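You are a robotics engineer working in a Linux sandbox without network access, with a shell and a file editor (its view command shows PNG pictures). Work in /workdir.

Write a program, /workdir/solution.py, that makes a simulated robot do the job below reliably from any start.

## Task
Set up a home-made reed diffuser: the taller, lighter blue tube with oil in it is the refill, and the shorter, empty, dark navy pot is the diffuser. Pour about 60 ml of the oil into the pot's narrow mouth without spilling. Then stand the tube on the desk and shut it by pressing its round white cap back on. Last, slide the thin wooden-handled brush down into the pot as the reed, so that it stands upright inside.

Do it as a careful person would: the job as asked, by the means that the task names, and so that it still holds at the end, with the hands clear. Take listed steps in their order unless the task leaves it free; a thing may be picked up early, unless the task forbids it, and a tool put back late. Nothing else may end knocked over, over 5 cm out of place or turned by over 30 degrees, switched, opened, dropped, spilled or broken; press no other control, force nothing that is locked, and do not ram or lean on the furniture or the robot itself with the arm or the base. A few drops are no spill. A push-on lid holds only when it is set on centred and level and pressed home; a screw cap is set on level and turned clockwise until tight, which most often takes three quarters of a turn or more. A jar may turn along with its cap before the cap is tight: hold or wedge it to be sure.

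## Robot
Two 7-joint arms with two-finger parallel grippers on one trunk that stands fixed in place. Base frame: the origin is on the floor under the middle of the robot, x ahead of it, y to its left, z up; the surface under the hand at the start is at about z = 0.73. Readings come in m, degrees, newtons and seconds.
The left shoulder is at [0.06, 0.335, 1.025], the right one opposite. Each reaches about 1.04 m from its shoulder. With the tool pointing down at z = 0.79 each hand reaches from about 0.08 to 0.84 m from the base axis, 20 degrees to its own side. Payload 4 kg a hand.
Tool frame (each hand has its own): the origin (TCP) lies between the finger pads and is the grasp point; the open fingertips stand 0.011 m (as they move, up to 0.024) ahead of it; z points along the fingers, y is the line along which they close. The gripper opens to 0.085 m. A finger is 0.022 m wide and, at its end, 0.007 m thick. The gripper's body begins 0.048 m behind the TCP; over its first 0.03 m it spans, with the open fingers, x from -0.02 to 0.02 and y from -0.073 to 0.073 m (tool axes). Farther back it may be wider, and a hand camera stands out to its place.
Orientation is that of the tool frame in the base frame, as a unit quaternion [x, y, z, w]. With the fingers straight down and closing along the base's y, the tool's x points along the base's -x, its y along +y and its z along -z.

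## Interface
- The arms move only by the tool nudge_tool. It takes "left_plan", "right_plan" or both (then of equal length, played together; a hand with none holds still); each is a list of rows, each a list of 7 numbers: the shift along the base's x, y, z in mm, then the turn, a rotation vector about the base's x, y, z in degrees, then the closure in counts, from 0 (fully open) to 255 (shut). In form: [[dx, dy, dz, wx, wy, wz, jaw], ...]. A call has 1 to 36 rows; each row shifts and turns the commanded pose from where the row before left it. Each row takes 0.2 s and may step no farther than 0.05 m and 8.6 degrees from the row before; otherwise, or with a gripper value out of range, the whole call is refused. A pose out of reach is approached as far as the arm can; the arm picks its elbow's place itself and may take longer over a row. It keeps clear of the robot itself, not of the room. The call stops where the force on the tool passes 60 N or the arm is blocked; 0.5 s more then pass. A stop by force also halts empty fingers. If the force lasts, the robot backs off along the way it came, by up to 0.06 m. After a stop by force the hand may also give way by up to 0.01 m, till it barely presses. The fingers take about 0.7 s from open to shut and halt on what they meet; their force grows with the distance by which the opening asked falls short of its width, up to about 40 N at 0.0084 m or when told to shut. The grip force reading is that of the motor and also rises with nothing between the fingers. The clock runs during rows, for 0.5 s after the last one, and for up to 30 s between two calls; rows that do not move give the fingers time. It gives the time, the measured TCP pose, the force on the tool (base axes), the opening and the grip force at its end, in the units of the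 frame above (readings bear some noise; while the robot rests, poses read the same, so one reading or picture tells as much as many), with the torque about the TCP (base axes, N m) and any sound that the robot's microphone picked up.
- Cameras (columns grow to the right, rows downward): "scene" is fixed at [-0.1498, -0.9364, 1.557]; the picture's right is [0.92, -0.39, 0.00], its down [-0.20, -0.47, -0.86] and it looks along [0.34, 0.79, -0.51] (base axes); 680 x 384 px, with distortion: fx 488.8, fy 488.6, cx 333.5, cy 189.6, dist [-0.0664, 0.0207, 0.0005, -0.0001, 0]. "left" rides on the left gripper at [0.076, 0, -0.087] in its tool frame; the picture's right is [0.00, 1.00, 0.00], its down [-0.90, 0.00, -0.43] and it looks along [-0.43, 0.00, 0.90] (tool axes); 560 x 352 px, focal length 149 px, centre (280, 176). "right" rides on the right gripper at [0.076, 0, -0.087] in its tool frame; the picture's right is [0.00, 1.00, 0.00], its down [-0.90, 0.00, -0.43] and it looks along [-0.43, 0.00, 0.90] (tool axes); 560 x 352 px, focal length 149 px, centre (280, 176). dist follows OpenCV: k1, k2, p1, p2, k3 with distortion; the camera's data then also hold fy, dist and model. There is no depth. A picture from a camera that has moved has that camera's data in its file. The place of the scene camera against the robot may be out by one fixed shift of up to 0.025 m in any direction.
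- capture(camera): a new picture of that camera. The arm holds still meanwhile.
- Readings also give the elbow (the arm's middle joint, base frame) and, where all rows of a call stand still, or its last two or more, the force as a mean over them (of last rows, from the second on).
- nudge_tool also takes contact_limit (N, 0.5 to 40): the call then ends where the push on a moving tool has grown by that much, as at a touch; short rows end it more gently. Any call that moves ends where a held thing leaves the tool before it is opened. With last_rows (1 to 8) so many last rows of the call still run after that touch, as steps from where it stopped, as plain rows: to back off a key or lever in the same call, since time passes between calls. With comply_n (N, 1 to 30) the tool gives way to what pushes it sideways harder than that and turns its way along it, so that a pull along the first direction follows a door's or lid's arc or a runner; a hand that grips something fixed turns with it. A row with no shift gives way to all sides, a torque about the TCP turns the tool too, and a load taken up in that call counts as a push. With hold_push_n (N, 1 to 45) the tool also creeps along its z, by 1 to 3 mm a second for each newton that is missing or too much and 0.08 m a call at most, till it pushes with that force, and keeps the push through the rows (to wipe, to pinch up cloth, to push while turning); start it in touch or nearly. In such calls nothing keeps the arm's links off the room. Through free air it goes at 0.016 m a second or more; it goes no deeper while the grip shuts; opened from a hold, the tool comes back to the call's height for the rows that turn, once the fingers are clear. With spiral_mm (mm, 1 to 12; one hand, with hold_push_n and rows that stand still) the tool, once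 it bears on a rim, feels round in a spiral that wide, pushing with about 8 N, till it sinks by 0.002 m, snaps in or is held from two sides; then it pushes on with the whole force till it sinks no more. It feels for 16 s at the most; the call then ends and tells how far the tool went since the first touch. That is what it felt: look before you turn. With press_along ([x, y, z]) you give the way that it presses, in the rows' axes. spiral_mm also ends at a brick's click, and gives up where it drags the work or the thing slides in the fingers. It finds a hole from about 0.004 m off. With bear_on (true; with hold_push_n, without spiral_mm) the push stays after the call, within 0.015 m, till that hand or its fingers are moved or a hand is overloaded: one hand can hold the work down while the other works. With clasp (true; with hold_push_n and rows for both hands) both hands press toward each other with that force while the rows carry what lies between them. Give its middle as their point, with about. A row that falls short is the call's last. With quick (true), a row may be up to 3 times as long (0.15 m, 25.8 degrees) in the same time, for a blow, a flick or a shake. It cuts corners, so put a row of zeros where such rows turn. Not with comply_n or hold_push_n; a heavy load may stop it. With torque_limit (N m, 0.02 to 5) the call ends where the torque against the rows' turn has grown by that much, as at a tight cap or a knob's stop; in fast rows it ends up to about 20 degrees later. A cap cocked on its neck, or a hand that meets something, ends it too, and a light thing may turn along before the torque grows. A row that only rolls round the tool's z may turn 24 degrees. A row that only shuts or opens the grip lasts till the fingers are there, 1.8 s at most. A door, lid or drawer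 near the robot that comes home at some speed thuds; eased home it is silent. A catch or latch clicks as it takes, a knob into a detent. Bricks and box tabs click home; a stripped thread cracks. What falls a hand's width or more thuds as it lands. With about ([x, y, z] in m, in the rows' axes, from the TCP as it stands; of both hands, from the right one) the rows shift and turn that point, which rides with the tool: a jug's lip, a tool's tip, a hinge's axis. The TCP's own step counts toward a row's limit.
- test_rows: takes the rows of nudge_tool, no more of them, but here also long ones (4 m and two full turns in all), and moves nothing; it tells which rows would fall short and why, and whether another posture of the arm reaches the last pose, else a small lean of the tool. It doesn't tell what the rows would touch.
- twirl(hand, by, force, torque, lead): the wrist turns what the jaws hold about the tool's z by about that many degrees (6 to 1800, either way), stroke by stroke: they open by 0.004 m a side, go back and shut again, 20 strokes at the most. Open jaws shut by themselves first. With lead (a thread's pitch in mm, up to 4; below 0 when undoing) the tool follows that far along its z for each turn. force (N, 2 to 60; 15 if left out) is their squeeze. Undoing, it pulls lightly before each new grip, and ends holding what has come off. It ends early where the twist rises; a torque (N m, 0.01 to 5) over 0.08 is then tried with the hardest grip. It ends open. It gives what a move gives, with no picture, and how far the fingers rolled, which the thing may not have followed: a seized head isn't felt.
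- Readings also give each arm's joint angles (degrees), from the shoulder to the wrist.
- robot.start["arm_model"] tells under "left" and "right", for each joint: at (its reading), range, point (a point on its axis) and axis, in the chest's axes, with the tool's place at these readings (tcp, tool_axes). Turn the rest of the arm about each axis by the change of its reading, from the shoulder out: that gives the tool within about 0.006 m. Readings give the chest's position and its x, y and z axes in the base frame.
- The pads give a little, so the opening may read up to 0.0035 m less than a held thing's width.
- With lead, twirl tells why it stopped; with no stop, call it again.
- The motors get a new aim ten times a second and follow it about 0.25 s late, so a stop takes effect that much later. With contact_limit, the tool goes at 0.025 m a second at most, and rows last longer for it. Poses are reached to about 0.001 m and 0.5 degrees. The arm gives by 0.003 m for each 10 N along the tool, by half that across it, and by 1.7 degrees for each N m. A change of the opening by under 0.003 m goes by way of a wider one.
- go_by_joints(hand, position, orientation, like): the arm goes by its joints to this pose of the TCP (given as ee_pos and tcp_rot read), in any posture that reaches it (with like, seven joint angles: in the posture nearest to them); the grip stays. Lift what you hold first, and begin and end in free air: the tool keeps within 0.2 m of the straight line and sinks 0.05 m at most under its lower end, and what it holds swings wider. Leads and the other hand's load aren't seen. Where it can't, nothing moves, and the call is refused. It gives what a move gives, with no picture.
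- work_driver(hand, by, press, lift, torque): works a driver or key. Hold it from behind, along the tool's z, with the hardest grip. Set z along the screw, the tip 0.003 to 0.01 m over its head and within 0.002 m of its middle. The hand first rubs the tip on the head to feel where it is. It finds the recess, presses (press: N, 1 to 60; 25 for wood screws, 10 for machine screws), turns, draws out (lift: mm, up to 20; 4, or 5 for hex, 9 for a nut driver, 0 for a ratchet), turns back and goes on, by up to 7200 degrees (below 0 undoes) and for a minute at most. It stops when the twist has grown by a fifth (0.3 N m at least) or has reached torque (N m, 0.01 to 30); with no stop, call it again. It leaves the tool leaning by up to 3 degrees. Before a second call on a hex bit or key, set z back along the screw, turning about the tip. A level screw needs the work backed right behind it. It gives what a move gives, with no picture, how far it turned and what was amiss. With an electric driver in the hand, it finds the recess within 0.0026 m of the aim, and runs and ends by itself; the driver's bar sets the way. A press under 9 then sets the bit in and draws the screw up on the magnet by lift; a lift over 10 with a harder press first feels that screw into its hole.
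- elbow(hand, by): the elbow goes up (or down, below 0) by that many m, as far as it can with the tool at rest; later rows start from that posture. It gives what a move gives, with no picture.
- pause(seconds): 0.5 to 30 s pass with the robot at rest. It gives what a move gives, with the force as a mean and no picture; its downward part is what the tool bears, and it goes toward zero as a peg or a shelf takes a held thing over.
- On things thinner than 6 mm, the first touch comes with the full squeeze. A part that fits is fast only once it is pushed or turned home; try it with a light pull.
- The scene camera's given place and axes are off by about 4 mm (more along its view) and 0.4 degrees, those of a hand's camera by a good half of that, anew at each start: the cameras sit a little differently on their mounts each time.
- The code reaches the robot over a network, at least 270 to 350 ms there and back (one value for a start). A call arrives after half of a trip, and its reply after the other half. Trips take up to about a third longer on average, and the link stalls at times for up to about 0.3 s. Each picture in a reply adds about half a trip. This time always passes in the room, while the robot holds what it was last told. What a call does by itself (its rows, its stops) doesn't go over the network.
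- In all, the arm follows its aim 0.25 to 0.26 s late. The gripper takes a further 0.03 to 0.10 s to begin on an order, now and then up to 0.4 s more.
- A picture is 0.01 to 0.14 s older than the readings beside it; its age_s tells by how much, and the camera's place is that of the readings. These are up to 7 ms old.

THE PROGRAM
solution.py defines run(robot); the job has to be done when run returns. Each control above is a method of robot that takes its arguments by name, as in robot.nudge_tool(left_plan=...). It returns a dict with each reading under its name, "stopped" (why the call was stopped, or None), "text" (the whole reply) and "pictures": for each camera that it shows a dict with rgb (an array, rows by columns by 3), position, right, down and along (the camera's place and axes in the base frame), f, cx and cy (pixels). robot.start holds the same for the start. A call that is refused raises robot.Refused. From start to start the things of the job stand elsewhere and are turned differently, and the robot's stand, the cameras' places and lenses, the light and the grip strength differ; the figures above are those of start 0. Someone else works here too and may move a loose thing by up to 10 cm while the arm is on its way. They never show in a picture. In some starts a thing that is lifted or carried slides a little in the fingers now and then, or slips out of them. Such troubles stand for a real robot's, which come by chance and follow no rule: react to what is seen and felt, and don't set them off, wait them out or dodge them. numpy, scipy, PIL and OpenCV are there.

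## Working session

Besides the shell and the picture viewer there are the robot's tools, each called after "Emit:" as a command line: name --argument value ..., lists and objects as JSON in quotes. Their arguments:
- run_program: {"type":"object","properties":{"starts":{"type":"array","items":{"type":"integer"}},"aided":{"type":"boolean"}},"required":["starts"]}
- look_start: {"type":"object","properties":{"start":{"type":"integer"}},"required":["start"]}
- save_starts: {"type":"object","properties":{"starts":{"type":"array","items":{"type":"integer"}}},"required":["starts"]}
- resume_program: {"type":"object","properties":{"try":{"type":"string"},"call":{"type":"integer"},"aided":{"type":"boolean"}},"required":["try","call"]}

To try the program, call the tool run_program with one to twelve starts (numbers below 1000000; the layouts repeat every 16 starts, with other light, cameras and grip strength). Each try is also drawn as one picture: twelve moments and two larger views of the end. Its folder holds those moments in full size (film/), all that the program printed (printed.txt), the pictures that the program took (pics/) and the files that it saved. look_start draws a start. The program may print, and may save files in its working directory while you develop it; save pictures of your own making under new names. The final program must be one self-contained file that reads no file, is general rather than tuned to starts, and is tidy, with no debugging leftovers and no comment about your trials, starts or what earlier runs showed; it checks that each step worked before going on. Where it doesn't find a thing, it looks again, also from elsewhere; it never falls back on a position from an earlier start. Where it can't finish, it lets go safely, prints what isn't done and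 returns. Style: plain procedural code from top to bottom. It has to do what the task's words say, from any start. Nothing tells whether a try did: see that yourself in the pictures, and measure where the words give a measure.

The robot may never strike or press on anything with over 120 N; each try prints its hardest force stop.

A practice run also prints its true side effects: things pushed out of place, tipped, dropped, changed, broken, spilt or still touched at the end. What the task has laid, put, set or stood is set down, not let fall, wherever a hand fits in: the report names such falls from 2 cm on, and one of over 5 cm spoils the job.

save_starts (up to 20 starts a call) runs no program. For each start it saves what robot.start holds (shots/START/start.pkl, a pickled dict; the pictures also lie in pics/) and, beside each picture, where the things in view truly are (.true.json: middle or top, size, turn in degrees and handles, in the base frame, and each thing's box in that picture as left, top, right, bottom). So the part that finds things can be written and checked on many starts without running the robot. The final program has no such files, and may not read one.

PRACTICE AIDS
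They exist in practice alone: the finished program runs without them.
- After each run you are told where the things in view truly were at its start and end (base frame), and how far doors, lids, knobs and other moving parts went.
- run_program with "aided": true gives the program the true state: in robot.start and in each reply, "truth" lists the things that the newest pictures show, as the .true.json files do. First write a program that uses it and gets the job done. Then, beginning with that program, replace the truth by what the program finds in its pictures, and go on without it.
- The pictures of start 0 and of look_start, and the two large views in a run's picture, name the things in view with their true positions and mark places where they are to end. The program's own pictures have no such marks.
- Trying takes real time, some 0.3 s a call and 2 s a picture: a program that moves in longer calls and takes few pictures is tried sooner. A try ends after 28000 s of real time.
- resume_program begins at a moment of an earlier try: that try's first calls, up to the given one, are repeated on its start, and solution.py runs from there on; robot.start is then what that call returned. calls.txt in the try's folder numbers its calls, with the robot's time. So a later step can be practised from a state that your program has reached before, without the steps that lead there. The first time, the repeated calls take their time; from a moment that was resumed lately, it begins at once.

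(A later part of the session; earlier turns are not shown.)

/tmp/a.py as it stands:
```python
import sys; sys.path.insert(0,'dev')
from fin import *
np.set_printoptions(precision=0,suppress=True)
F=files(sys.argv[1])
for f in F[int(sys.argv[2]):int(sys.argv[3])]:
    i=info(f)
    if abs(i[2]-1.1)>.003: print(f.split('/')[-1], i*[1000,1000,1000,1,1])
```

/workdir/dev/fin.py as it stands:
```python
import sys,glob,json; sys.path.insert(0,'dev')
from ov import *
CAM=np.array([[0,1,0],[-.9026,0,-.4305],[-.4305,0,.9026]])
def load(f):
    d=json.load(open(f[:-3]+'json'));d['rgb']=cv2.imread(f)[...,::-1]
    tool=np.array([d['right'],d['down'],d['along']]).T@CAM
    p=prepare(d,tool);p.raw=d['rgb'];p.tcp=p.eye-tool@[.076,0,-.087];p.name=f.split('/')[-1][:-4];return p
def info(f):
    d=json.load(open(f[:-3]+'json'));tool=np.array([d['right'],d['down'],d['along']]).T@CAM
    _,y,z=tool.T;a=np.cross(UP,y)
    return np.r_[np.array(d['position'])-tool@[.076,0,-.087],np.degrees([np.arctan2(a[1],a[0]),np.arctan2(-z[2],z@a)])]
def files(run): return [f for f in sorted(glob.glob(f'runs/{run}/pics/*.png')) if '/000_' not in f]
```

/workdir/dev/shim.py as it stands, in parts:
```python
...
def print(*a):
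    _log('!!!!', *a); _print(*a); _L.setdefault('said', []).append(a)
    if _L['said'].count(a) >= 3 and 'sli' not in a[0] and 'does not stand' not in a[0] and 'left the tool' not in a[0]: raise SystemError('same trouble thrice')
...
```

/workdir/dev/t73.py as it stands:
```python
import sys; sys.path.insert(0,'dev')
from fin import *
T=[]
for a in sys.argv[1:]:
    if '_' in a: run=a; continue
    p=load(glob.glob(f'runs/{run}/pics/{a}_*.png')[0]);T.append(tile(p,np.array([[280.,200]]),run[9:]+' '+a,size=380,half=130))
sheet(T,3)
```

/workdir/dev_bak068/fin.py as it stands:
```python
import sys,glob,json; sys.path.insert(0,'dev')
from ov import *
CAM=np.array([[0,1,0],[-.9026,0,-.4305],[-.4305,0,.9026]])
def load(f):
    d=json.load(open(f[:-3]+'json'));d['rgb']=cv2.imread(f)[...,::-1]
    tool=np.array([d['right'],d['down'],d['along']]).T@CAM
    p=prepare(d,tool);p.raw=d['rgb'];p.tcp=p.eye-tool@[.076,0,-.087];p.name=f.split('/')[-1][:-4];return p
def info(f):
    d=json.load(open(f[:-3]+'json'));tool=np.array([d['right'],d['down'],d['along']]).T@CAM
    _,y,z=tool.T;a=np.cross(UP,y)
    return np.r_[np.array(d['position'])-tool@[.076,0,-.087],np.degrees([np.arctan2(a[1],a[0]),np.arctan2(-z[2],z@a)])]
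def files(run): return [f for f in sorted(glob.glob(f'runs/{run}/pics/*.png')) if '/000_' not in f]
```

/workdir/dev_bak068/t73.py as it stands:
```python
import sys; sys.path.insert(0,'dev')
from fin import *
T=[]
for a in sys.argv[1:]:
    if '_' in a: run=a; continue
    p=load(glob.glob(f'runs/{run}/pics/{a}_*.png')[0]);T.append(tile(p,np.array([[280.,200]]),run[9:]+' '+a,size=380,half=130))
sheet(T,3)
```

Emit:
run_program --starts '[183,184,185,186,187,188,189,190,191,192,193,194]' --aided false

```text
start 183: the program ran to its end; ended at 511 s after 210 calls; force stops 0; side effects: none; picture: runs/071_start183/film.png
truly, at the start (base frame, m): ball tube middle [0.447, -0.066, 0.797], turned -112.0 degrees; brush pot middle [0.481, 0.093, 0.785], turned -67.0 degrees; dusting brush middle [0.45, -0.222, 0.734], turned -180.0 degrees; brush pot top [0.481, 0.093, 0.736], turned -67.0 degrees; ball tube cap middle [0.4, -0.15, 0.741], turned 180.0 degrees; table tennis ball middle [0.635, -0.18, 0.754], turned 179.0 degrees; usb stick middle [0.636, -0.325, 0.734], turned -110.0 degrees; table tennis ball middle [0.62, -0.115, 0.754], turned -15.0 degrees; cracked ball middle [0.696, -0.197, 0.751], turned -83.0 degrees; ball tray middle [0.66, -0.13, 0.746], turned 180.0 degrees; table tennis ball middle [0.69, -0.125, 0.754], turned 82.0 degrees; table tennis ball middle [0.648, -0.07, 0.754], turned -112.0 degrees
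truly, at the end (base frame, m): ball tube middle [0.379, -0.006, 0.797], turned -112.0 degrees; brush pot middle [0.481, 0.093, 0.785], turned -67.0 degrees; dusting brush middle [0.492, 0.076, 0.834], turned -150.0 degrees; brush pot top [0.481, 0.093, 0.736], turned -67.0 degrees; mug middle [0.62, 0.3, 0.777], turned -140.0 degrees; usb stick middle [0.636, -0.325, 0.734], turned -110.0 degrees; table tennis ball middle [0.635, -0.18, 0.754], turned 179.0 degrees; cracked ball middle [0.696, -0.197, 0.751], turned -83.0 degrees; sponge middle [0.595, 0.13, 0.746]; table tennis ball middle [0.62, -0.115, 0.754], turned -15.0 degrees; ball tube cap middle [0.379, -0.006, 0.869], turned -180.0 degrees; table tennis ball middle [0.69, -0.125, 0.754], turned 82.0 degrees; ball tray middle [0.66, -0.13, 0.746], turned 180.0 degrees; table tennis ball middle [0.648, -0.07, 0.754], turned -112.0 degrees; table tennis ball middle [0.7, -0.065, 0.754], turned 151.0 degrees
While bringing the brush to the pot: a move was stopped in row 5 (right hand): the held thing left the tool; the commanded pose is now the measured one.
While standing the brush in the pot: the brush does not stand in the pot.
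While bringing the brush to the pot: the brush is not in the fingers.
While standing the brush in the pot: the brush does not stand in the pot.

start 184: the program ran to its end; ended at 536 s after 210 calls; force stops 0; side effects: none; picture: runs/071_start184/film.png
truly, at the start (base frame, m): ball tube middle [0.457, -0.074, 0.797], turned 124.0 degrees; brush pot middle [0.409, 0.01, 0.785], turned 139.0 degrees; dusting brush middle [0.4, -0.222, 0.734], turned -180.0 degrees; brush pot top [0.409, 0.01, 0.736], turned 139.0 degrees; ball tube cap middle [0.35, -0.15, 0.741], turned 180.0 degrees; table tennis ball middle [0.585, -0.18, 0.754], turned 179.0 degrees; table tennis ball middle [0.57, -0.115, 0.754], turned -15.0 degrees; usb stick middle [0.586, -0.325, 0.734], turned -110.0 degrees; cracked ball middle [0.646, -0.197, 0.751], turned -83.0 degrees; table tennis ball middle [0.598, -0.07, 0.754], turned -112.0 degrees; ball tray middle [0.61, -0.13, 0.746], turned 180.0 degrees
truly, at the end (base frame, m): ball tube middle [0.487, -0.086, 0.797], turned 124.0 degrees; brush pot middle [0.409, 0.01, 0.785], turned 139.0 degrees; dusting brush middle [0.393, -0.001, 0.833], turned 120.0 degrees; brush pot top [0.409, 0.01, 0.736], turned 139.0 degrees; ball tube cap middle [0.487, -0.086, 0.868], turned 180.0 degrees; mug middle [0.57, 0.3, 0.777], turned -140.0 degrees; table tennis ball middle [0.585, -0.18, 0.754], turned 179.0 degrees; usb stick middle [0.586, -0.325, 0.734], turned -110.0 degrees; cracked ball middle [0.646, -0.197, 0.751], turned -83.0 degrees; sponge middle [0.545, 0.13, 0.746]; table tennis ball middle [0.57, -0.115, 0.754], turned -15.0 degrees; table tennis ball middle [0.64, -0.125, 0.754], turned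 82.0 degrees; ball tray middle [0.61, -0.13, 0.746], turned 180.0 degrees; table tennis ball middle [0.598, -0.07, 0.754], turned -112.0 degrees; plastic tub middle [0.817, 0.012, 0.956], turned 180.0 degrees; table tennis ball middle [0.65, -0.065, 0.754], turned 151.0 degrees
truly, parts that move: top pedestal drawer slides from 0 (shut) to 455 (open) mm: 0 at the start, 0 to 0 on the way, 0 at the end
While bringing the brush to the pot: a move was stopped in row 5 (left hand): the held thing left the tool; the commanded pose is now the measured one.
While standing the brush in the pot: the brush does not stand in the pot.
While bringing the brush to the pot: the brush lay on its edge and had to be tipped over.
While standing the brush in the pot: the brush does not stand in the pot.

start 185: the program ran to its end; ended at 355 s after 142 calls; force stops 0; side effects: none; picture: runs/071_start185/film.png
truly, at the start (base frame, m): ball tube middle [0.456, -0.059, 0.797], turned -24.0 degrees; brush pot middle [0.567, -0.033, 0.785], turned -17.0 degrees; dusting brush middle [0.45, -0.272, 0.734], turned -180.0 degrees; brush pot top [0.567, -0.033, 0.736], turned -17.0 degrees; sponge middle [0.595, 0.08, 0.746]; mug middle [0.62, 0.25, 0.777], turned -140.0 degrees; ball tube cap middle [0.4, -0.2, 0.741], turned 180.0 degrees; table tennis ball middle [0.635, -0.23, 0.754], turned 179.0 degrees; usb stick middle [0.636, -0.375, 0.734], turned -110.0 degrees; table tennis ball middle [0.62, -0.165, 0.754], turned -15.0 degrees
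truly, at the end (base frame, m): ball tube middle [0.439, -0.009, 0.797], turned -24.0 degrees; brush pot middle [0.567, -0.033, 0.785], turned -17.0 degrees; dusting brush middle [0.567, -0.053, 0.834], turned -179.0 degrees; brush pot top [0.567, -0.033, 0.736], turned -17.0 degrees; mug middle [0.62, 0.25, 0.777], turned -140.0 degrees; table tennis ball middle [0.635, -0.23, 0.754], turned 179.0 degrees; table tennis ball middle [0.62, -0.165, 0.754], turned -15.0 degrees; ball tube cap middle [0.439, -0.009, 0.869], turned 180.0 degrees; cracked ball middle [0.696, -0.247, 0.751], turned -83.0 degrees; usb stick middle [0.636, -0.375, 0.734], turned -110.0 degrees; table tennis ball middle [0.69, -0.175, 0.754], turned 82.0 degrees; ball tray middle [0.66, -0.18, 0.746], turned 180.0 degrees; table tennis ball middle [0.648, -0.12, 0.754], turned -112.0 degrees; sponge middle [0.595, 0.08, 0.746]; table tennis ball middle [0.7, -0.115, 0.754], turned 151.0 degrees

start 186: the program ran to its end; ended at 379 s after 140 calls; force stops 0; side effects: none; picture: runs/071_start186/film.png
truly, at the start (base frame, m): ball tube middle [0.398, -0.071, 0.797], turned 34.0 degrees; brush pot middle [0.34, 0.163, 0.785], turned 102.0 degrees; dusting brush middle [0.4, -0.222, 0.734], turned -180.0 degrees; brush pot top [0.34, 0.163, 0.736], turned 102.0 degrees; sponge middle [0.545, 0.13, 0.746]; mug middle [0.57, 0.3, 0.777], turned -140.0 degrees; table tennis ball middle [0.598, -0.07, 0.754], turned -112.0 degrees; plastic tub middle [0.817, 0.012, 0.956], turned 180.0 degrees; table tennis ball middle [0.57, -0.115, 0.754], turned -15.0 degrees; ball tube cap middle [0.35, -0.15, 0.741], turned 180.0 degrees; table tennis ball middle [0.65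, -0.065, 0.754], turned 151.0 degrees
truly, at the end (base frame, m): ball tube middle [0.397, 0.017, 0.797], turned 34.0 degrees; brush pot middle [0.34, 0.163, 0.785], turned 102.0 degrees; dusting brush middle [0.32, 0.164, 0.834], turned 90.0 degrees; brush pot top [0.34, 0.163, 0.736], turned 102.0 degrees; mug middle [0.57, 0.3, 0.777], turned -140.0 degrees; table tennis ball middle [0.585, -0.18, 0.754], turned 179.0 degrees; usb stick middle [0.586, -0.325, 0.734], turned -110.0 degrees; cracked ball middle [0.646, -0.197, 0.751], turned -83.0 degrees; ball tube cap middle [0.397, 0.017, 0.868], turned -180.0 degrees; sponge middle [0.545, 0.13, 0.746]; table tennis ball middle [0.57, -0.115, 0.754], turned -15.0 degrees; table tennis ball middle [0.64, -0.125, 0.754], turned 82.0 degrees; ball tray middle [0.61, -0.13, 0.746], turned 180.0 degrees; table tennis ball middle [0.598, -0.07, 0.754], turned -112.0 degrees; plastic tub middle [0.817, 0.012, 0.956], turned 180.0 degrees; table tennis ball middle [0.65, -0.065, 0.754], turned 151.0 degrees

start 187: the program ran to its end; ended at 351 s after 142 calls; force stops 0; side effects: none; picture: runs/071_start187/film.png
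truly, at the start (base frame, m): ball tube middle [0.505, -0.055, 0.797], turned -123.0 degrees; brush pot middle [0.396, -0.064, 0.785], turned 132.0 degrees; dusting brush middle [0.45, -0.272, 0.734], turned -180.0 degrees; brush pot top [0.396, -0.064, 0.736], turned 132.0 degrees; sponge middle [0.595, 0.08, 0.746]; ball tube cap middle [0.4, -0.2, 0.741], turned 180.0 degrees; mug middle [0.62, 0.25, 0.777], turned -140.0 degrees; table tennis ball middle [0.635, -0.23, 0.754], turned 179.0 degrees; usb stick middle [0.636, -0.375, 0.734], turned -110.0 degrees; table tennis ball middle [0.648, -0.12, 0.754], turned -112.0 degrees; table tennis ball middle [0.62, -0.165, 0.754], turned -15.0 degrees; cracked ball middle [0.696, -0.247, 0.751], turned -83.0 degrees; plastic tub middle [0.867, -0.038, 0.956], turned 180.0 degrees
truly, at the end (base frame, m): ball tube middle [0.528, -0.048, 0.797], turned -126.0 degrees; brush pot middle [0.396, -0.064, 0.785], turned 132.0 degrees; dusting brush middle [0.403, -0.083, 0.834], turned -165.0 degrees; brush pot top [0.396, -0.064, 0.736], turned 132.0 degrees; ball tube cap middle [0.528, -0.048, 0.868], turned 180.0 degrees; mug middle [0.62, 0.25, 0.777], turned -140.0 degrees; table tennis ball middle [0.635, -0.23, 0.754], turned 179.0 degrees; table tennis ball middle [0.62, -0.165, 0.754], turned -15.0 degrees; cracked ball middle [0.696, -0.247, 0.751], turned -83.0 degrees; usb stick middle [0.636, -0.375, 0.734], turned -110.0 degrees; table tennis ball middle [0.69, -0.175, 0.754], turned 82.0 degrees; ball tray middle [0.66, -0.18, 0.746], turned 180.0 degrees; table tennis ball middle [0.648, -0.12, 0.754], turned -112.0 degrees; sponge middle [0.595, 0.08, 0.746]; table tennis ball middle [0.7, -0.115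, 0.754], turned 151.0 degrees; plastic tub middle [0.867, -0.038, 0.956], turned 180.0 degrees

start 188: the program ran to its end; ended at 698 s after 288 calls; force stops 0; side effects: none; picture: runs/071_start188/film.png
truly, at the start (base frame, m): ball tube middle [0.495, -0.145, 0.797], turned -85.0 degrees; brush pot middle [0.364, -0.116, 0.785], turned -39.0 degrees; dusting brush middle [0.4, -0.272, 0.734], turned -180.0 degrees; brush pot top [0.364, -0.116, 0.736], turned -39.0 degrees; plastic tub middle [0.817, -0.038, 0.956], turned 180.0 degrees; sponge middle [0.545, 0.08, 0.746]; table tennis ball middle [0.598, -0.12, 0.754], turned -112.0 degrees; wooden riser middle [0.817, -0.038, 0.809], turned 180.0 degrees; table tennis ball middle [0.65, -0.115, 0.754], turned 151.0 degrees; table tennis ball middle [0.57, -0.165, 0.754], turned -15.0 degrees; table tennis ball middle [0.64, -0.175, 0.754], turned 82.0 degrees; ball tray middle [0.61, -0.18, 0.746], turned 180.0 degrees; table tennis ball middle [0.585, -0.23, 0.754], turned 179.0 degrees; mug middle [0.57, 0.25, 0.777], turned -140.0 degrees; usb stick middle [0.586, -0.375, 0.734], turned -110.0 degrees; table tennis ball middle [0.942, -0.12, 1.046], turned 44.0 degrees
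truly, at the end (base frame, m): ball tube middle [0.491, -0.081, 0.797], turned -82.0 degrees; brush pot middle [0.364, -0.116, 0.785], turned -39.0 degrees; dusting brush middle [0.369, -0.098, 0.833], turned -15.0 degrees; brush pot top [0.364, -0.116, 0.736], turned -39.0 degrees; ball tube cap middle [0.491, -0.081, 0.868], turned 179.0 degrees; mug middle [0.57, 0.25, 0.777], turned -140.0 degrees; table tennis ball middle [0.585, -0.23, 0.754], turned 179.0 degrees; cracked ball middle [0.646, -0.247, 0.751], turned -83.0 degrees; table tennis ball middle [0.57, -0.165, 0.754], turned -15.0 degrees; usb stick middle [0.586, -0.375, 0.734], turned -110.0 degrees; table tennis ball middle [0.64, -0.175, 0.754], turned 82.0 degrees; ball tray middle [0.61, -0.18, 0.746], turned 180.0 degrees; table tennis ball middle [0.598, -0.12, 0.754], turned -112.0 degrees; table tennis ball middle [0.65, -0.115, 0.754], turned 151.0 degrees; sponge middle [0.545, 0.08, 0.746]
truly, parts that move: top pedestal drawer slides from 0 (shut) to 455 (open) mm: 0 at the start, 0 to 0 on the way, 0 at the end
While pouring the oil and standing the tube on the desk: the tube has slipped in the fingers.
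While getting clear: a move was stopped in row 13 (right hand): the held thing left the tool; the commanded pose is now the measured one.
While bringing the brush to the pot: neither hand has a clear way.
While standing the brush in the pot: the brush does not stand in the pot.
While bringing the brush to the pot: a move was stopped in row 8 (left hand): the held thing left the tool; the commanded pose is now the measured one.
While standing the brush in the pot: the brush does not stand in the pot.

start 189: the program ran to its end; ended at 456 s after 178 calls; force stops 0; side effects: none; picture: runs/071_start189/film.png
truly, at the start (base frame, m): ball tube middle [0.394, 0.042, 0.797], turned -61.0 degrees; brush pot middle [0.41, 0.336, 0.785], turned -92.0 degrees; dusting brush middle [0.4, -0.172, 0.734], turned -180.0 degrees; brush pot top [0.41, 0.336, 0.736], turned -92.0 degrees; mug middle [0.57, 0.35, 0.777], turned -140.0 degrees; sponge middle [0.545, 0.18, 0.746]; ball tube cap middle [0.35, -0.1, 0.741], turned 180.0 degrees
truly, at the end (base frame, m): ball tube middle [0.424, 0.072, 0.797], turned -56.0 degrees; brush pot middle [0.41, 0.336, 0.785], turned -92.0 degrees; dusting brush middle [0.403, 0.318, 0.833], turned 165.0 degrees; brush pot top [0.41, 0.336, 0.736], turned -92.0 degrees; mug middle [0.57, 0.35, 0.777], turned -140.0 degrees; ball tube cap middle [0.424, 0.072, 0.868], turned 180.0 degrees; usb stick middle [0.586, -0.275, 0.734], turned -110.0 degrees; sponge middle [0.545, 0.18, 0.746]; table tennis ball middle [0.585, -0.13, 0.754], turned 179.0 degrees; cracked ball middle [0.646, -0.147, 0.751], turned -83.0 degrees; plastic tub middle [0.817, 0.062, 0.956], turned 180.0 degrees; table tennis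 ball middle [0.57, -0.065, 0.754], turned -15.0 degrees; table tennis ball middle [0.64, -0.075, 0.754], turned 82.0 degrees; ball tray middle [0.61, -0.08, 0.746], turned 180.0 degrees; gamepad plug middle [0.673, -0.511, 0.742], turned 13.0 degrees; wooden riser middle [0.817, 0.062, 0.809], turned 180.0 degrees
While pouring the oil and standing the tube on the desk: the tube has slipped in the fingers.

start 190: the program ran to its end; ended at 454 s after 181 calls; force stops 0; side effects: none; picture: runs/071_start190/film.png
truly, at the start (base frame, m): ball tube middle [0.489, -0.12, 0.797], turned -121.0 degrees; brush pot middle [0.347, 0.058, 0.785], turned -38.0 degrees; dusting brush middle [0.4, -0.222, 0.734], turned -180.0 degrees; brush pot top [0.347, 0.058, 0.736], turned -38.0 degrees; usb stick middle [0.586, -0.325, 0.734], turned -110.0 degrees; table tennis ball middle [0.585, -0.18, 0.754], turned 179.0 degrees; ball tube cap middle [0.35, -0.15, 0.741], turned 180.0 degrees; cracked ball middle [0.646, -0.197, 0.751], turned -83.0 degrees; table tennis ball middle [0.57, -0.115, 0.754], turned -15.0 degrees; plastic tub middle [0.817, 0.012, 0.956], turned 180.0 degrees; ball tray middle [0.61, -0.13, 0.746], turned 180.0 degrees; table tennis ball middle [0.64, -0.125, 0.754], turned 82.0 degrees; sponge middle [0.545, 0.13, 0.746]
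truly, at the end (base frame, m): ball tube middle [0.491, -0.05, 0.797], turned -127.0 degrees; brush pot middle [0.347, 0.058, 0.785], turned -38.0 degrees; dusting brush middle [0.355, 0.04, 0.834], turned -163.0 degrees; brush pot top [0.347, 0.058, 0.736], turned -38.0 degrees; mug middle [0.57, 0.3, 0.777], turned -140.0 degrees; ball tube cap middle [0.491, -0.05, 0.869], turned 179.0 degrees; table tennis ball middle [0.585, -0.18, 0.754], turned 179.0 degrees; usb stick middle [0.586, -0.325, 0.734], turned -110.0 degrees; cracked ball middle [0.646, -0.197, 0.751], turned -83.0 degrees; sponge middle [0.545, 0.13, 0.746]; table tennis ball middle [0.57, -0.115, 0.754], turned -15.0 degrees; table tennis ball middle [0.64, -0.125, 0.754], turned 82.0 degrees; ball tray middle [0.61, -0.13, 0.746], turned 180.0 degrees; table tennis ball middle [0.598, -0.07, 0.754], turned -112.0 degrees; plastic tub middle [0.817, 0.012, 0.956], turned 180.0 degrees; table tennis ball middle [0.65, -0.065, 0.754], turned 151.0 degrees
While bringing the brush to the pot: the brush is not in the fingers.
While standing the brush in the pot: the brush does not stand in the pot.

start 191: the program ran to its end; ended at 391 s after 152 calls; force stops 0; side effects: none; picture: runs/071_start191/film.png
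truly, at the start (base frame, m): ball tube middle [0.489, -0.079, 0.797], turned -66.0 degrees; brush pot middle [0.45, 0.331, 0.785], turned -115.0 degrees; dusting brush middle [0.4, -0.222, 0.734], turned -180.0 degrees; brush pot top [0.45, 0.331, 0.736], turned -115.0 degrees; ball tube cap middle [0.35, -0.15, 0.741], turned 180.0 degrees; table tennis ball middle [0.57, -0.115, 0.754], turned -15.0 degrees; table tennis ball middle [0.585, -0.18, 0.754], turned 179.0 degrees; table tennis ball middle [0.598, -0.07, 0.754], turned -112.0 degrees; table tennis ball middle [0.64, -0.125, 0.754], turned 82.0 degrees; ball tray middle [0.61, -0.13, 0.746], turned 180.0 degrees; cracked ball middle [0.646, -0.197, 0.751], turned -83.0 degrees; table tennis ball middle [0.65, -0.065, 0.754], turned 151.0 degrees
truly, at the end (base frame, m): ball tube middle [0.471, -0.013, 0.797], turned -67.0 degrees; brush pot middle [0.45, 0.331, 0.785], turned -115.0 degrees; dusting brush middle [0.445, 0.312, 0.834], turned 166.0 degrees; brush pot top [0.45, 0.331, 0.736], turned -115.0 degrees; mug middle [0.57, 0.3, 0.777], turned -140.0 degrees; table tennis ball middle [0.585, -0.18, 0.754], turned 179.0 degrees; usb stick middle [0.586, -0.325, 0.734], turned -110.0 degrees; ball tube cap middle [0.471, -0.013, 0.868], turned -180.0 degrees; cracked ball middle [0.646, -0.197, 0.751], turned -83.0 degrees; sponge middle [0.545, 0.13, 0.746]; table tennis ball middle [0.57, -0.115, 0.754], turned -15.0 degrees; table tennis ball middle [0.64, -0.125, 0.754], turned 82.0 degrees; ball tray middle [0.61, -0.13, 0.746], turned 180.0 degrees; table tennis ball middle [0.598, -0.07, 0.754], turned -112.0 degrees; plastic tub middle [0.817, 0.012, 0.956], turned 180.0 degrees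; table tennis ball middle [0.65, -0.065, 0.754], turned 151.0 degrees
truly, parts that move: top pedestal drawer slides from 0 (shut) to 455 (open) mm: 0 at the start, 0 to 0 on the way, 0 at the end

start 192: the program ran to its end; ended at 404 s after 155 calls; force stops 0; side effects: none; picture: runs/071_start192/film.png
truly, at the start (base frame, m): ball tube middle [0.44, -0.068, 0.797], turned 120.0 degrees; brush pot middle [0.303, 0.355, 0.785], turned -98.0 degrees; dusting brush middle [0.4, -0.222, 0.734], turned -180.0 degrees; brush pot top [0.303, 0.355, 0.736], turned -98.0 degrees; mug middle [0.57, 0.3, 0.777], turned -140.0 degrees; sponge middle [0.545, 0.13, 0.746]; ball tube cap middle [0.35, -0.15, 0.741], turned 180.0 degrees; table tennis ball middle [0.57, -0.115, 0.754], turned -15.0 degrees; table tennis ball middle [0.585, -0.18, 0.754], turned 179.0 degrees; table tennis ball middle [0.598, -0.07, 0.754], turned -112.0 degrees; ball tray middle [0.61, -0.13, 0.746], turned 180.0 degrees; table tennis ball middle [0.64, -0.125, 0.754], turned 82.0 degrees; cracked ball middle [0.646, -0.197, 0.751], turned -83.0 degrees; table tennis ball middle [0.65, -0.065, 0.754], turned 151.0 degrees; usb stick middle [0.586, -0.325, 0.734], turned -110.0 degrees; plastic tub middle [0.817, 0.012, 0.956], turned 180.0 degrees
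truly, at the end (base frame, m): ball tube middle [0.467, -0.005, 0.797], turned 113.0 degrees; brush pot middle [0.303, 0.355, 0.785], turned -98.0 degrees; dusting brush middle [0.308, 0.336, 0.834], turned -163.0 degrees; brush pot top [0.303, 0.355, 0.736], turned -98.0 degrees; mug middle [0.57, 0.3, 0.777], turned -140.0 degrees; table tennis ball middle [0.585, -0.18, 0.754], turned 179.0 degrees; usb stick middle [0.586, -0.325, 0.734], turned -110.0 degrees; cracked ball middle [0.646, -0.197, 0.751], turned -83.0 degrees; ball tube cap middle [0.467, -0.005, 0.868], turned 180.0 degrees; sponge middle [0.545, 0.13, 0.746]; table tennis ball middle [0.57, -0.115, 0.754], turned -15.0 degrees; table tennis ball middle [0.64, -0.125, 0.754], turned 82.0 degrees; ball tray middle [0.61, -0.13, 0.746], turned 180.0 degrees; table tennis ball middle [0.598, -0.07, 0.754], turned -112.0 degrees; plastic tub middle [0.817, 0.012, 0.956], turned 180.0 degrees; table tennis ball middle [0.65, -0.065, 0.754], turned 151.0 degrees
truly, parts that move: top pedestal drawer slides from 0 (shut) to 455 (open) mm: 0 at the start, 0 to 0 on the way, 0 at the end
While capping the tube: it found no way there; nothing moved.

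start 193: the program ran to its end; ended at 470 s after 184 calls; force stops 0; side effects: none; picture: runs/071_start193/film.png
truly, at the start (base frame, m): ball tube middle [0.483, -0.156, 0.797], turned -108.0 degrees; brush pot middle [0.312, 0.259, 0.785], turned 65.0 degrees; dusting brush middle [0.4, -0.272, 0.734], turned -180.0 degrees; brush pot top [0.312, 0.259, 0.736], turned 65.0 degrees; mug middle [0.57, 0.25, 0.777], turned -140.0 degrees; sponge middle [0.545, 0.08, 0.746]; ball tube cap middle [0.35, -0.2, 0.741], turned 180.0 degrees; table tennis ball middle [0.57, -0.165, 0.754], turned -15.0 degrees; table tennis ball middle [0.585, -0.23, 0.754], turned 179.0 degrees; table tennis ball middle [0.598, -0.12, 0.754], turned -112.0 degrees; ball tray middle [0.61, -0.18, 0.746], turned 180.0 degrees; table tennis ball middle [0.64, -0.175, 0.754], turned 82.0 degrees; cracked ball middle [0.646, -0.247, 0.751], turned -83.0 degrees; table tennis ball middle [0.65, -0.115, 0.754], turned 151.0 degrees; usb stick middle [0.586, -0.375, 0.734], turned -110.0 degrees
truly, at the end (base frame, m): ball tube middle [0.469, -0.065, 0.797], turned -112.0 degrees; brush pot middle [0.312, 0.259, 0.785], turned 65.0 degrees; dusting brush middle [0.324, 0.245, 0.832], turned -136.0 degrees; brush pot top [0.312, 0.259, 0.736], turned 65.0 degrees; mug middle [0.57, 0.25, 0.777], turned -140.0 degrees; ball tube cap middle [0.469, -0.065, 0.868], turned -180.0 degrees; table tennis ball middle [0.585, -0.23, 0.754], turned 179.0 degrees; cracked ball middle [0.646, -0.247, 0.751], turned -83.0 degrees; table tennis ball middle [0.57, -0.165, 0.754], turned -15.0 degrees; usb stick middle [0.586, -0.375, 0.734], turned -110.0 degrees;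 table tennis ball middle [0.64, -0.175, 0.754], turned 82.0 degrees; ball tray middle [0.61, -0.18, 0.746], turned 180.0 degrees; table tennis ball middle [0.598, -0.12, 0.754], turned -112.0 degrees; table tennis ball middle [0.65, -0.115, 0.754], turned 151.0 degrees; plastic tub middle [0.817, -0.038, 0.956], turned 180.0 degrees; sponge middle [0.545, 0.08, 0.746]
While pouring the oil and standing the tube on the desk: the tube has slipped in the fingers.

start 194: the program ran to its end; ended at 358 s after 142 calls; force stops 0; side effects: none; picture: runs/071_start194/film.png
truly, at the start (base frame, m): ball tube middle [0.437, -0.057, 0.797], turned -86.0 degrees; brush pot middle [0.485, 0.196, 0.785], turned -75.0 degrees; dusting brush middle [0.45, -0.222, 0.734], turned -180.0 degrees; brush pot top [0.485, 0.196, 0.736], turned -75.0 degrees; ball tube cap middle [0.4, -0.15, 0.741], turned 180.0 degrees
truly, at the end (base frame, m): ball tube middle [0.404, 0.01, 0.797], turned -86.0 degrees; brush pot middle [0.485, 0.196, 0.785], turned -75.0 degrees; dusting brush middle [0.49, 0.177, 0.834], turned -165.0 degrees; brush pot top [0.485, 0.196, 0.736], turned -75.0 degrees; mug middle [0.62, 0.3, 0.777], turned -140.0 degrees; table tennis ball middle [0.635, -0.18, 0.754], turned 179.0 degrees; usb stick middle [0.636, -0.325, 0.734], turned -110.0 degrees; ball tube cap middle [0.404, 0.01, 0.869], turned -179.0 degrees; cracked ball middle [0.696, -0.197, 0.751], turned -83.0 degrees; sponge middle [0.595, 0.13, 0.746]; table tennis ball middle [0.62, -0.115, 0.754], turned -15.0 degrees; table tennis ball middle [0.69, -0.125, 0.754], turned 82.0 degrees; ball tray middle [0.66, -0.13, 0.746], turned 180.0 degrees; table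 tennis ball middle [0.648, -0.07, 0.754], turned -112.0 degrees; table tennis ball middle [0.7, -0.065, 0.754], turned 151.0 degrees
truly, parts that move: top pedestal drawer slides from 0 (shut) to 455 (open) mm: 0 at the start, 0 to 0 on the way, 0 at the end
```

```bash
cd /workdir; python dev/chk.py 071; cat dev/chk.py; python /tmp/a.py 071_start188 0 30
```

```text
071_start183 055_left pot ml 58.5 pauses 3
071_start184 053_right pot ml 60.9 pauses 3
071_start185 055_left pot ml 64.0 pauses 3
071_start186 056_right pot ml 62.1 pauses 3
071_start187 055_left pot ml 61.4 pauses 3
071_start188 094_left pot ml 62.2 pauses 3
071_start189 096_left pot ml 62.7 pauses 3
071_start190 059_left pot ml 60.6 pauses 3
071_start191 064_left pot ml 65.2 pauses 3
071_start192 064_left pot ml 63.4 pauses 3
071_start193 101_left pot ml 60.2 pauses 3
071_start194 056_left pot ml 58.5 pauses 3
import sys; sys.path.insert(0,'dev')
from fin import *
T=[]
for d in sorted(glob.glob(f'runs/{sys.argv[1]}_start*')):
    run=d[5:];F=files(run);I=np.array([info(f) for f in F])
    V=[load(f) for f in F[:4]];pot=search(V,'pot')[0]
    # last picture of the pour: hand pitched over the pot
    lip=I[:,:2]+.06*level(I[:,3])[:,:2]
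    k=[i for i in range(len(F)) if .82<I[i,2]<.88 and I[i,4]>70 and np.linalg.norm(lip[i]-pot)<.04]
    if not k: print(run,"no pour");continue
    p=load(F[k[-1]]);g=above(pot,.11)
    for dx in (0,.008,-.008):
        try: top=measure_top(p,'pot',g+[0,dx,0]);break
        except Trouble: pass
    ml=measure_oil(p,'pot',top,level_axes(p))
    calls=open(d+'/calls.txt').read()
    print(run,p.name,'pot ml',ml and round(ml,1),'pauses',calls.count('pause'))
    ax=level_axes(p);pts=top+arc(BORE['pot'],70)[0][::6]@ax.T-(HEIGHT['pot']-FLOOR-(ml or 0)/1e6/np.pi/BORE['pot']**2)*UP
    T.append(tile(p,project(p,pts),f'{run} {ml or 0:.0f} ml',size=300,half=35))
sheet(T)
018_right.png [ 492. -195.  924.   90.   30.]
021_right.png [ 494. -203.  830.   90.   30.]
023_right.png [ 494. -149.  802.   90.   30.]
026_right.png [ 494. -149.  802.   90.   30.]
028_right.png [ 495. -149.  849.   90.   30.]
029_right.png [ 495. -149.  849.   90.   30.]
036_right.png [492. -83. 842.  90.  30.]
059_left.png [484. -28. 924. -75.  30.]
061_left.png [482. -26. 831. -75.  30.]
064_left.png [493. -74. 802. -75.  30.]
066_left.png [493. -74. 803. -75.  30.]
068_left.png [494. -75. 849. -75.  30.]
071_left.png [452. -52. 848. -97.  30.]
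074_left.png [ 413.  -32.  849. -120.   30.]
076_left.png [ 412.  -30.  851. -120.   57.]
079_left.png [ 396.  -61.  852. -120.   65.]
081_left.png [ 401.  -53.  852. -120.   89.]
084_left.png [ 399.  -54.  858. -120.   97.]
086_left.png [ 400.  -53.  862. -120.  101.]
089_left.png [ 400.  -54.  862. -120.  103.]
094_left.png [ 404.  -48.  846. -120.   77.]
097_left.png [ 414.  -28.  849. -120.   30.]
```

View /workdir/runs/071_start188/film.png

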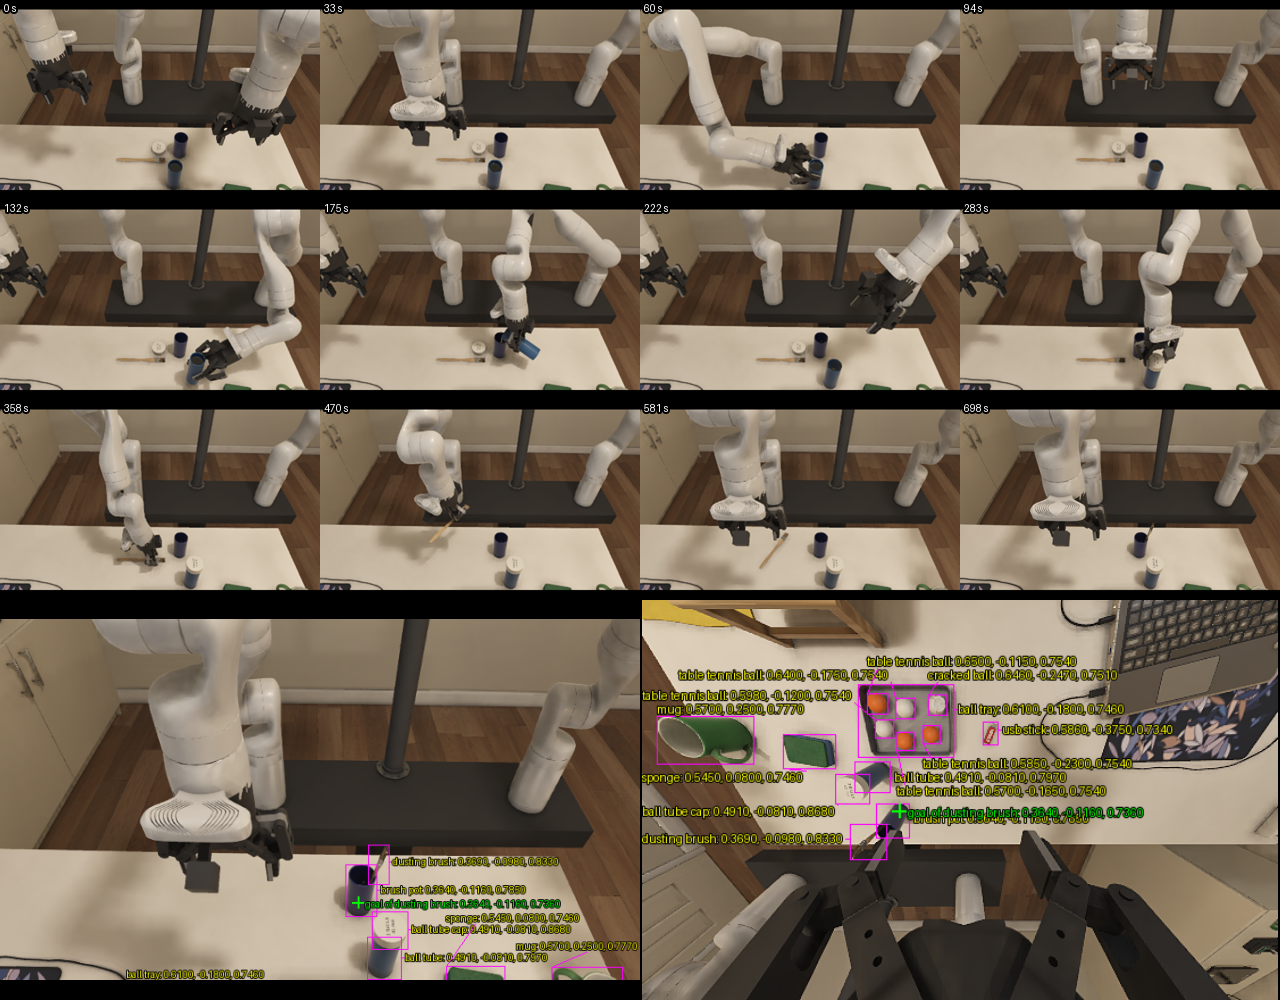

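```bash
cd /workdir && sed -n 18,42p runs/071_start188/calls.txt; ls runs/071_start188/pics | grep png | head -20 | tr '\n' ' '; python dev/t73.py 071_start188 026 028 036
```

```text
18 54.7 s nudge_tool
19 55.0 s capture
20 58.3 s nudge_tool
21 58.6 s capture
22 59.8 s capture
23 62.5 s nudge_tool
24 64.5 s nudge_tool
25 67.0 s nudge_tool
26 70.0 s nudge_tool
27 70.2 s capture
28 72.8 s nudge_tool
29 75.0 s nudge_tool
30 78.0 s nudge_tool
31 79.4 s nudge_tool
32 86.1 s go_by_joints
33 86.4 s capture
34 90.8 s go_by_joints
35 91.1 s capture
36 93.6 s go_by_joints
37 93.8 s capture
38 96.5 s go_by_joints
39 96.8 s capture
40 107.0 s go_by_joints
41 111.8 s go_by_joints
42 112.0 s test_rows
000_left.png 000_right.png 000_scene.png 003_left.png 006_right.png 008_left.png 011_right.png 018_right.png 021_right.png 023_right.png 026_right.png 028_right.png 029_right.png 036_right.png 045_right.png 047_left.png 050_left.png 052_right.png 059_left.png 061_left.png 
```

View /workdir/dev/v.png

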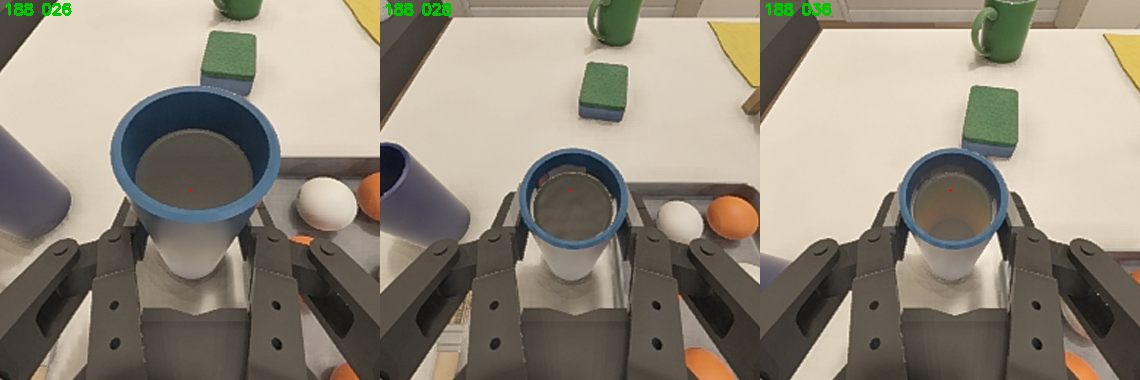

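```bash
cd /workdir; python /tmp/a.py 071_start188 30 75 | tr '\n' ';'; echo; python - <<'E'
import sys; sys.path.insert(0,'dev')
from fin import *
np.set_printoptions(precision=0,suppress=True)
for f in files('071_start192')[18:36]:
    print(f.split('/')[-1], info(f)*[1000,1000,1000,1,1])
E
sed -n 56,90p runs/071_start192/calls.txt | tr '\n' ';'; grep -l "no way there" runs/*/printed.txt
```

```text
100_left.png [455. -53. 849. -98.  32.];102_left.png [493. -79. 850. -75.  32.];108_left.png [492. -80. 807. -75.  32.];129_left.png [ 331. -210.  924.   15.   75.];134_left.png [ 348. -201.  785.   15.   75.];137_left.png [ 415. -105.  925.   15.   90.];139_left.png [489. -82. 904.  15.  75.];170_right.png [ 398. -243.  923.  -90.  105.];172_right.png [ 394. -240.  810.  -88.  105.];178_right.png [ 397. -218.  756.  -89.  105.];220_right.png [ 369. -259.  924.  -81.  105.];223_right.png [ 367. -257.  808.  -81.  105.];229_right.png [ 366. -240.  756.  -81.  105.];236_right.png [ 353. -283.  756.  -36.  105.];256_left.png [ 310. -256.  924.  145.  105.];258_left.png [ 314. -253.  809.  145.  105.];264_left.png [ 325. -260.  787.  145.  105.];
057_left.png [312. 291. 856.  97. 102.]
059_left.png [312. 291. 858.  97. 104.]
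064_left.png [313. 283. 845.  98.  77.]
068_left.png [317. 254. 859.  97.  31.]
071_left.png [355. 191. 859.  80.  31.]
073_left.png [395. 128. 861.  64.  31.]
076_left.png [433.  63. 861.  47.  32.]
078_left.png [472.  -1. 862.  30.  32.]
084_left.png [472.  -1. 810.  30.  31.]
095_left.png [ 360.  170. 1099.   -0.   90.]
097_right.png [ 359. -169. 1099.   -0.   90.]
099_right.png [ 539. -299. 1099.    0.   90.]
101_left.png [ 541.  300. 1100.    0.   90.]
109_left.png [ 351. -142.  924.    0.   90.]
114_left.png [ 351. -151.  785.    0.   90.]
117_left.png [390.  -0. 925.   0.  90.]
120_left.png [468.  -5. 904.   0.  90.]
137_left.png [ 361.  170. 1100.    0.   90.]
56 166.7 s capture;57 171.9 s nudge_tool;58 172.2 s capture;59 174.4 s nudge_tool;60 175.6 s nudge_tool;61 178.7 s nudge_tool;62 181.5 s nudge_tool;63 181.8 s capture;64 184.5 s nudge_tool;65 186.7 s nudge_tool;66 189.9 s nudge_tool;67 191.3 s nudge_tool;68 192.9 s nudge_tool;69 194.3 s nudge_tool;70 204.4 s go_by_joints;71 204.8 s capture;72 209.2 s go_by_joints;73 209.5 s capture;74 212.1 s go_by_joints;75 212.4 s capture;76 215.0 s go_by_joints;77 215.3 s capture;78 224.3 s go_by_joints;79 228.4 s go_by_joints;80 228.8 s test_rows;81 230.4 s nudge_tool;82 233.0 s nudge_tool;83 233.3 s capture;84 242.1 s nudge_tool;85 243.9 s nudge_tool;86 245.7 s nudge_tool;87 246.0 s capture;88 248.9 s nudge_tool;89 251.3 s nudge_tool;90 251.6 s capture;runs/071_start192/printed.txt
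```

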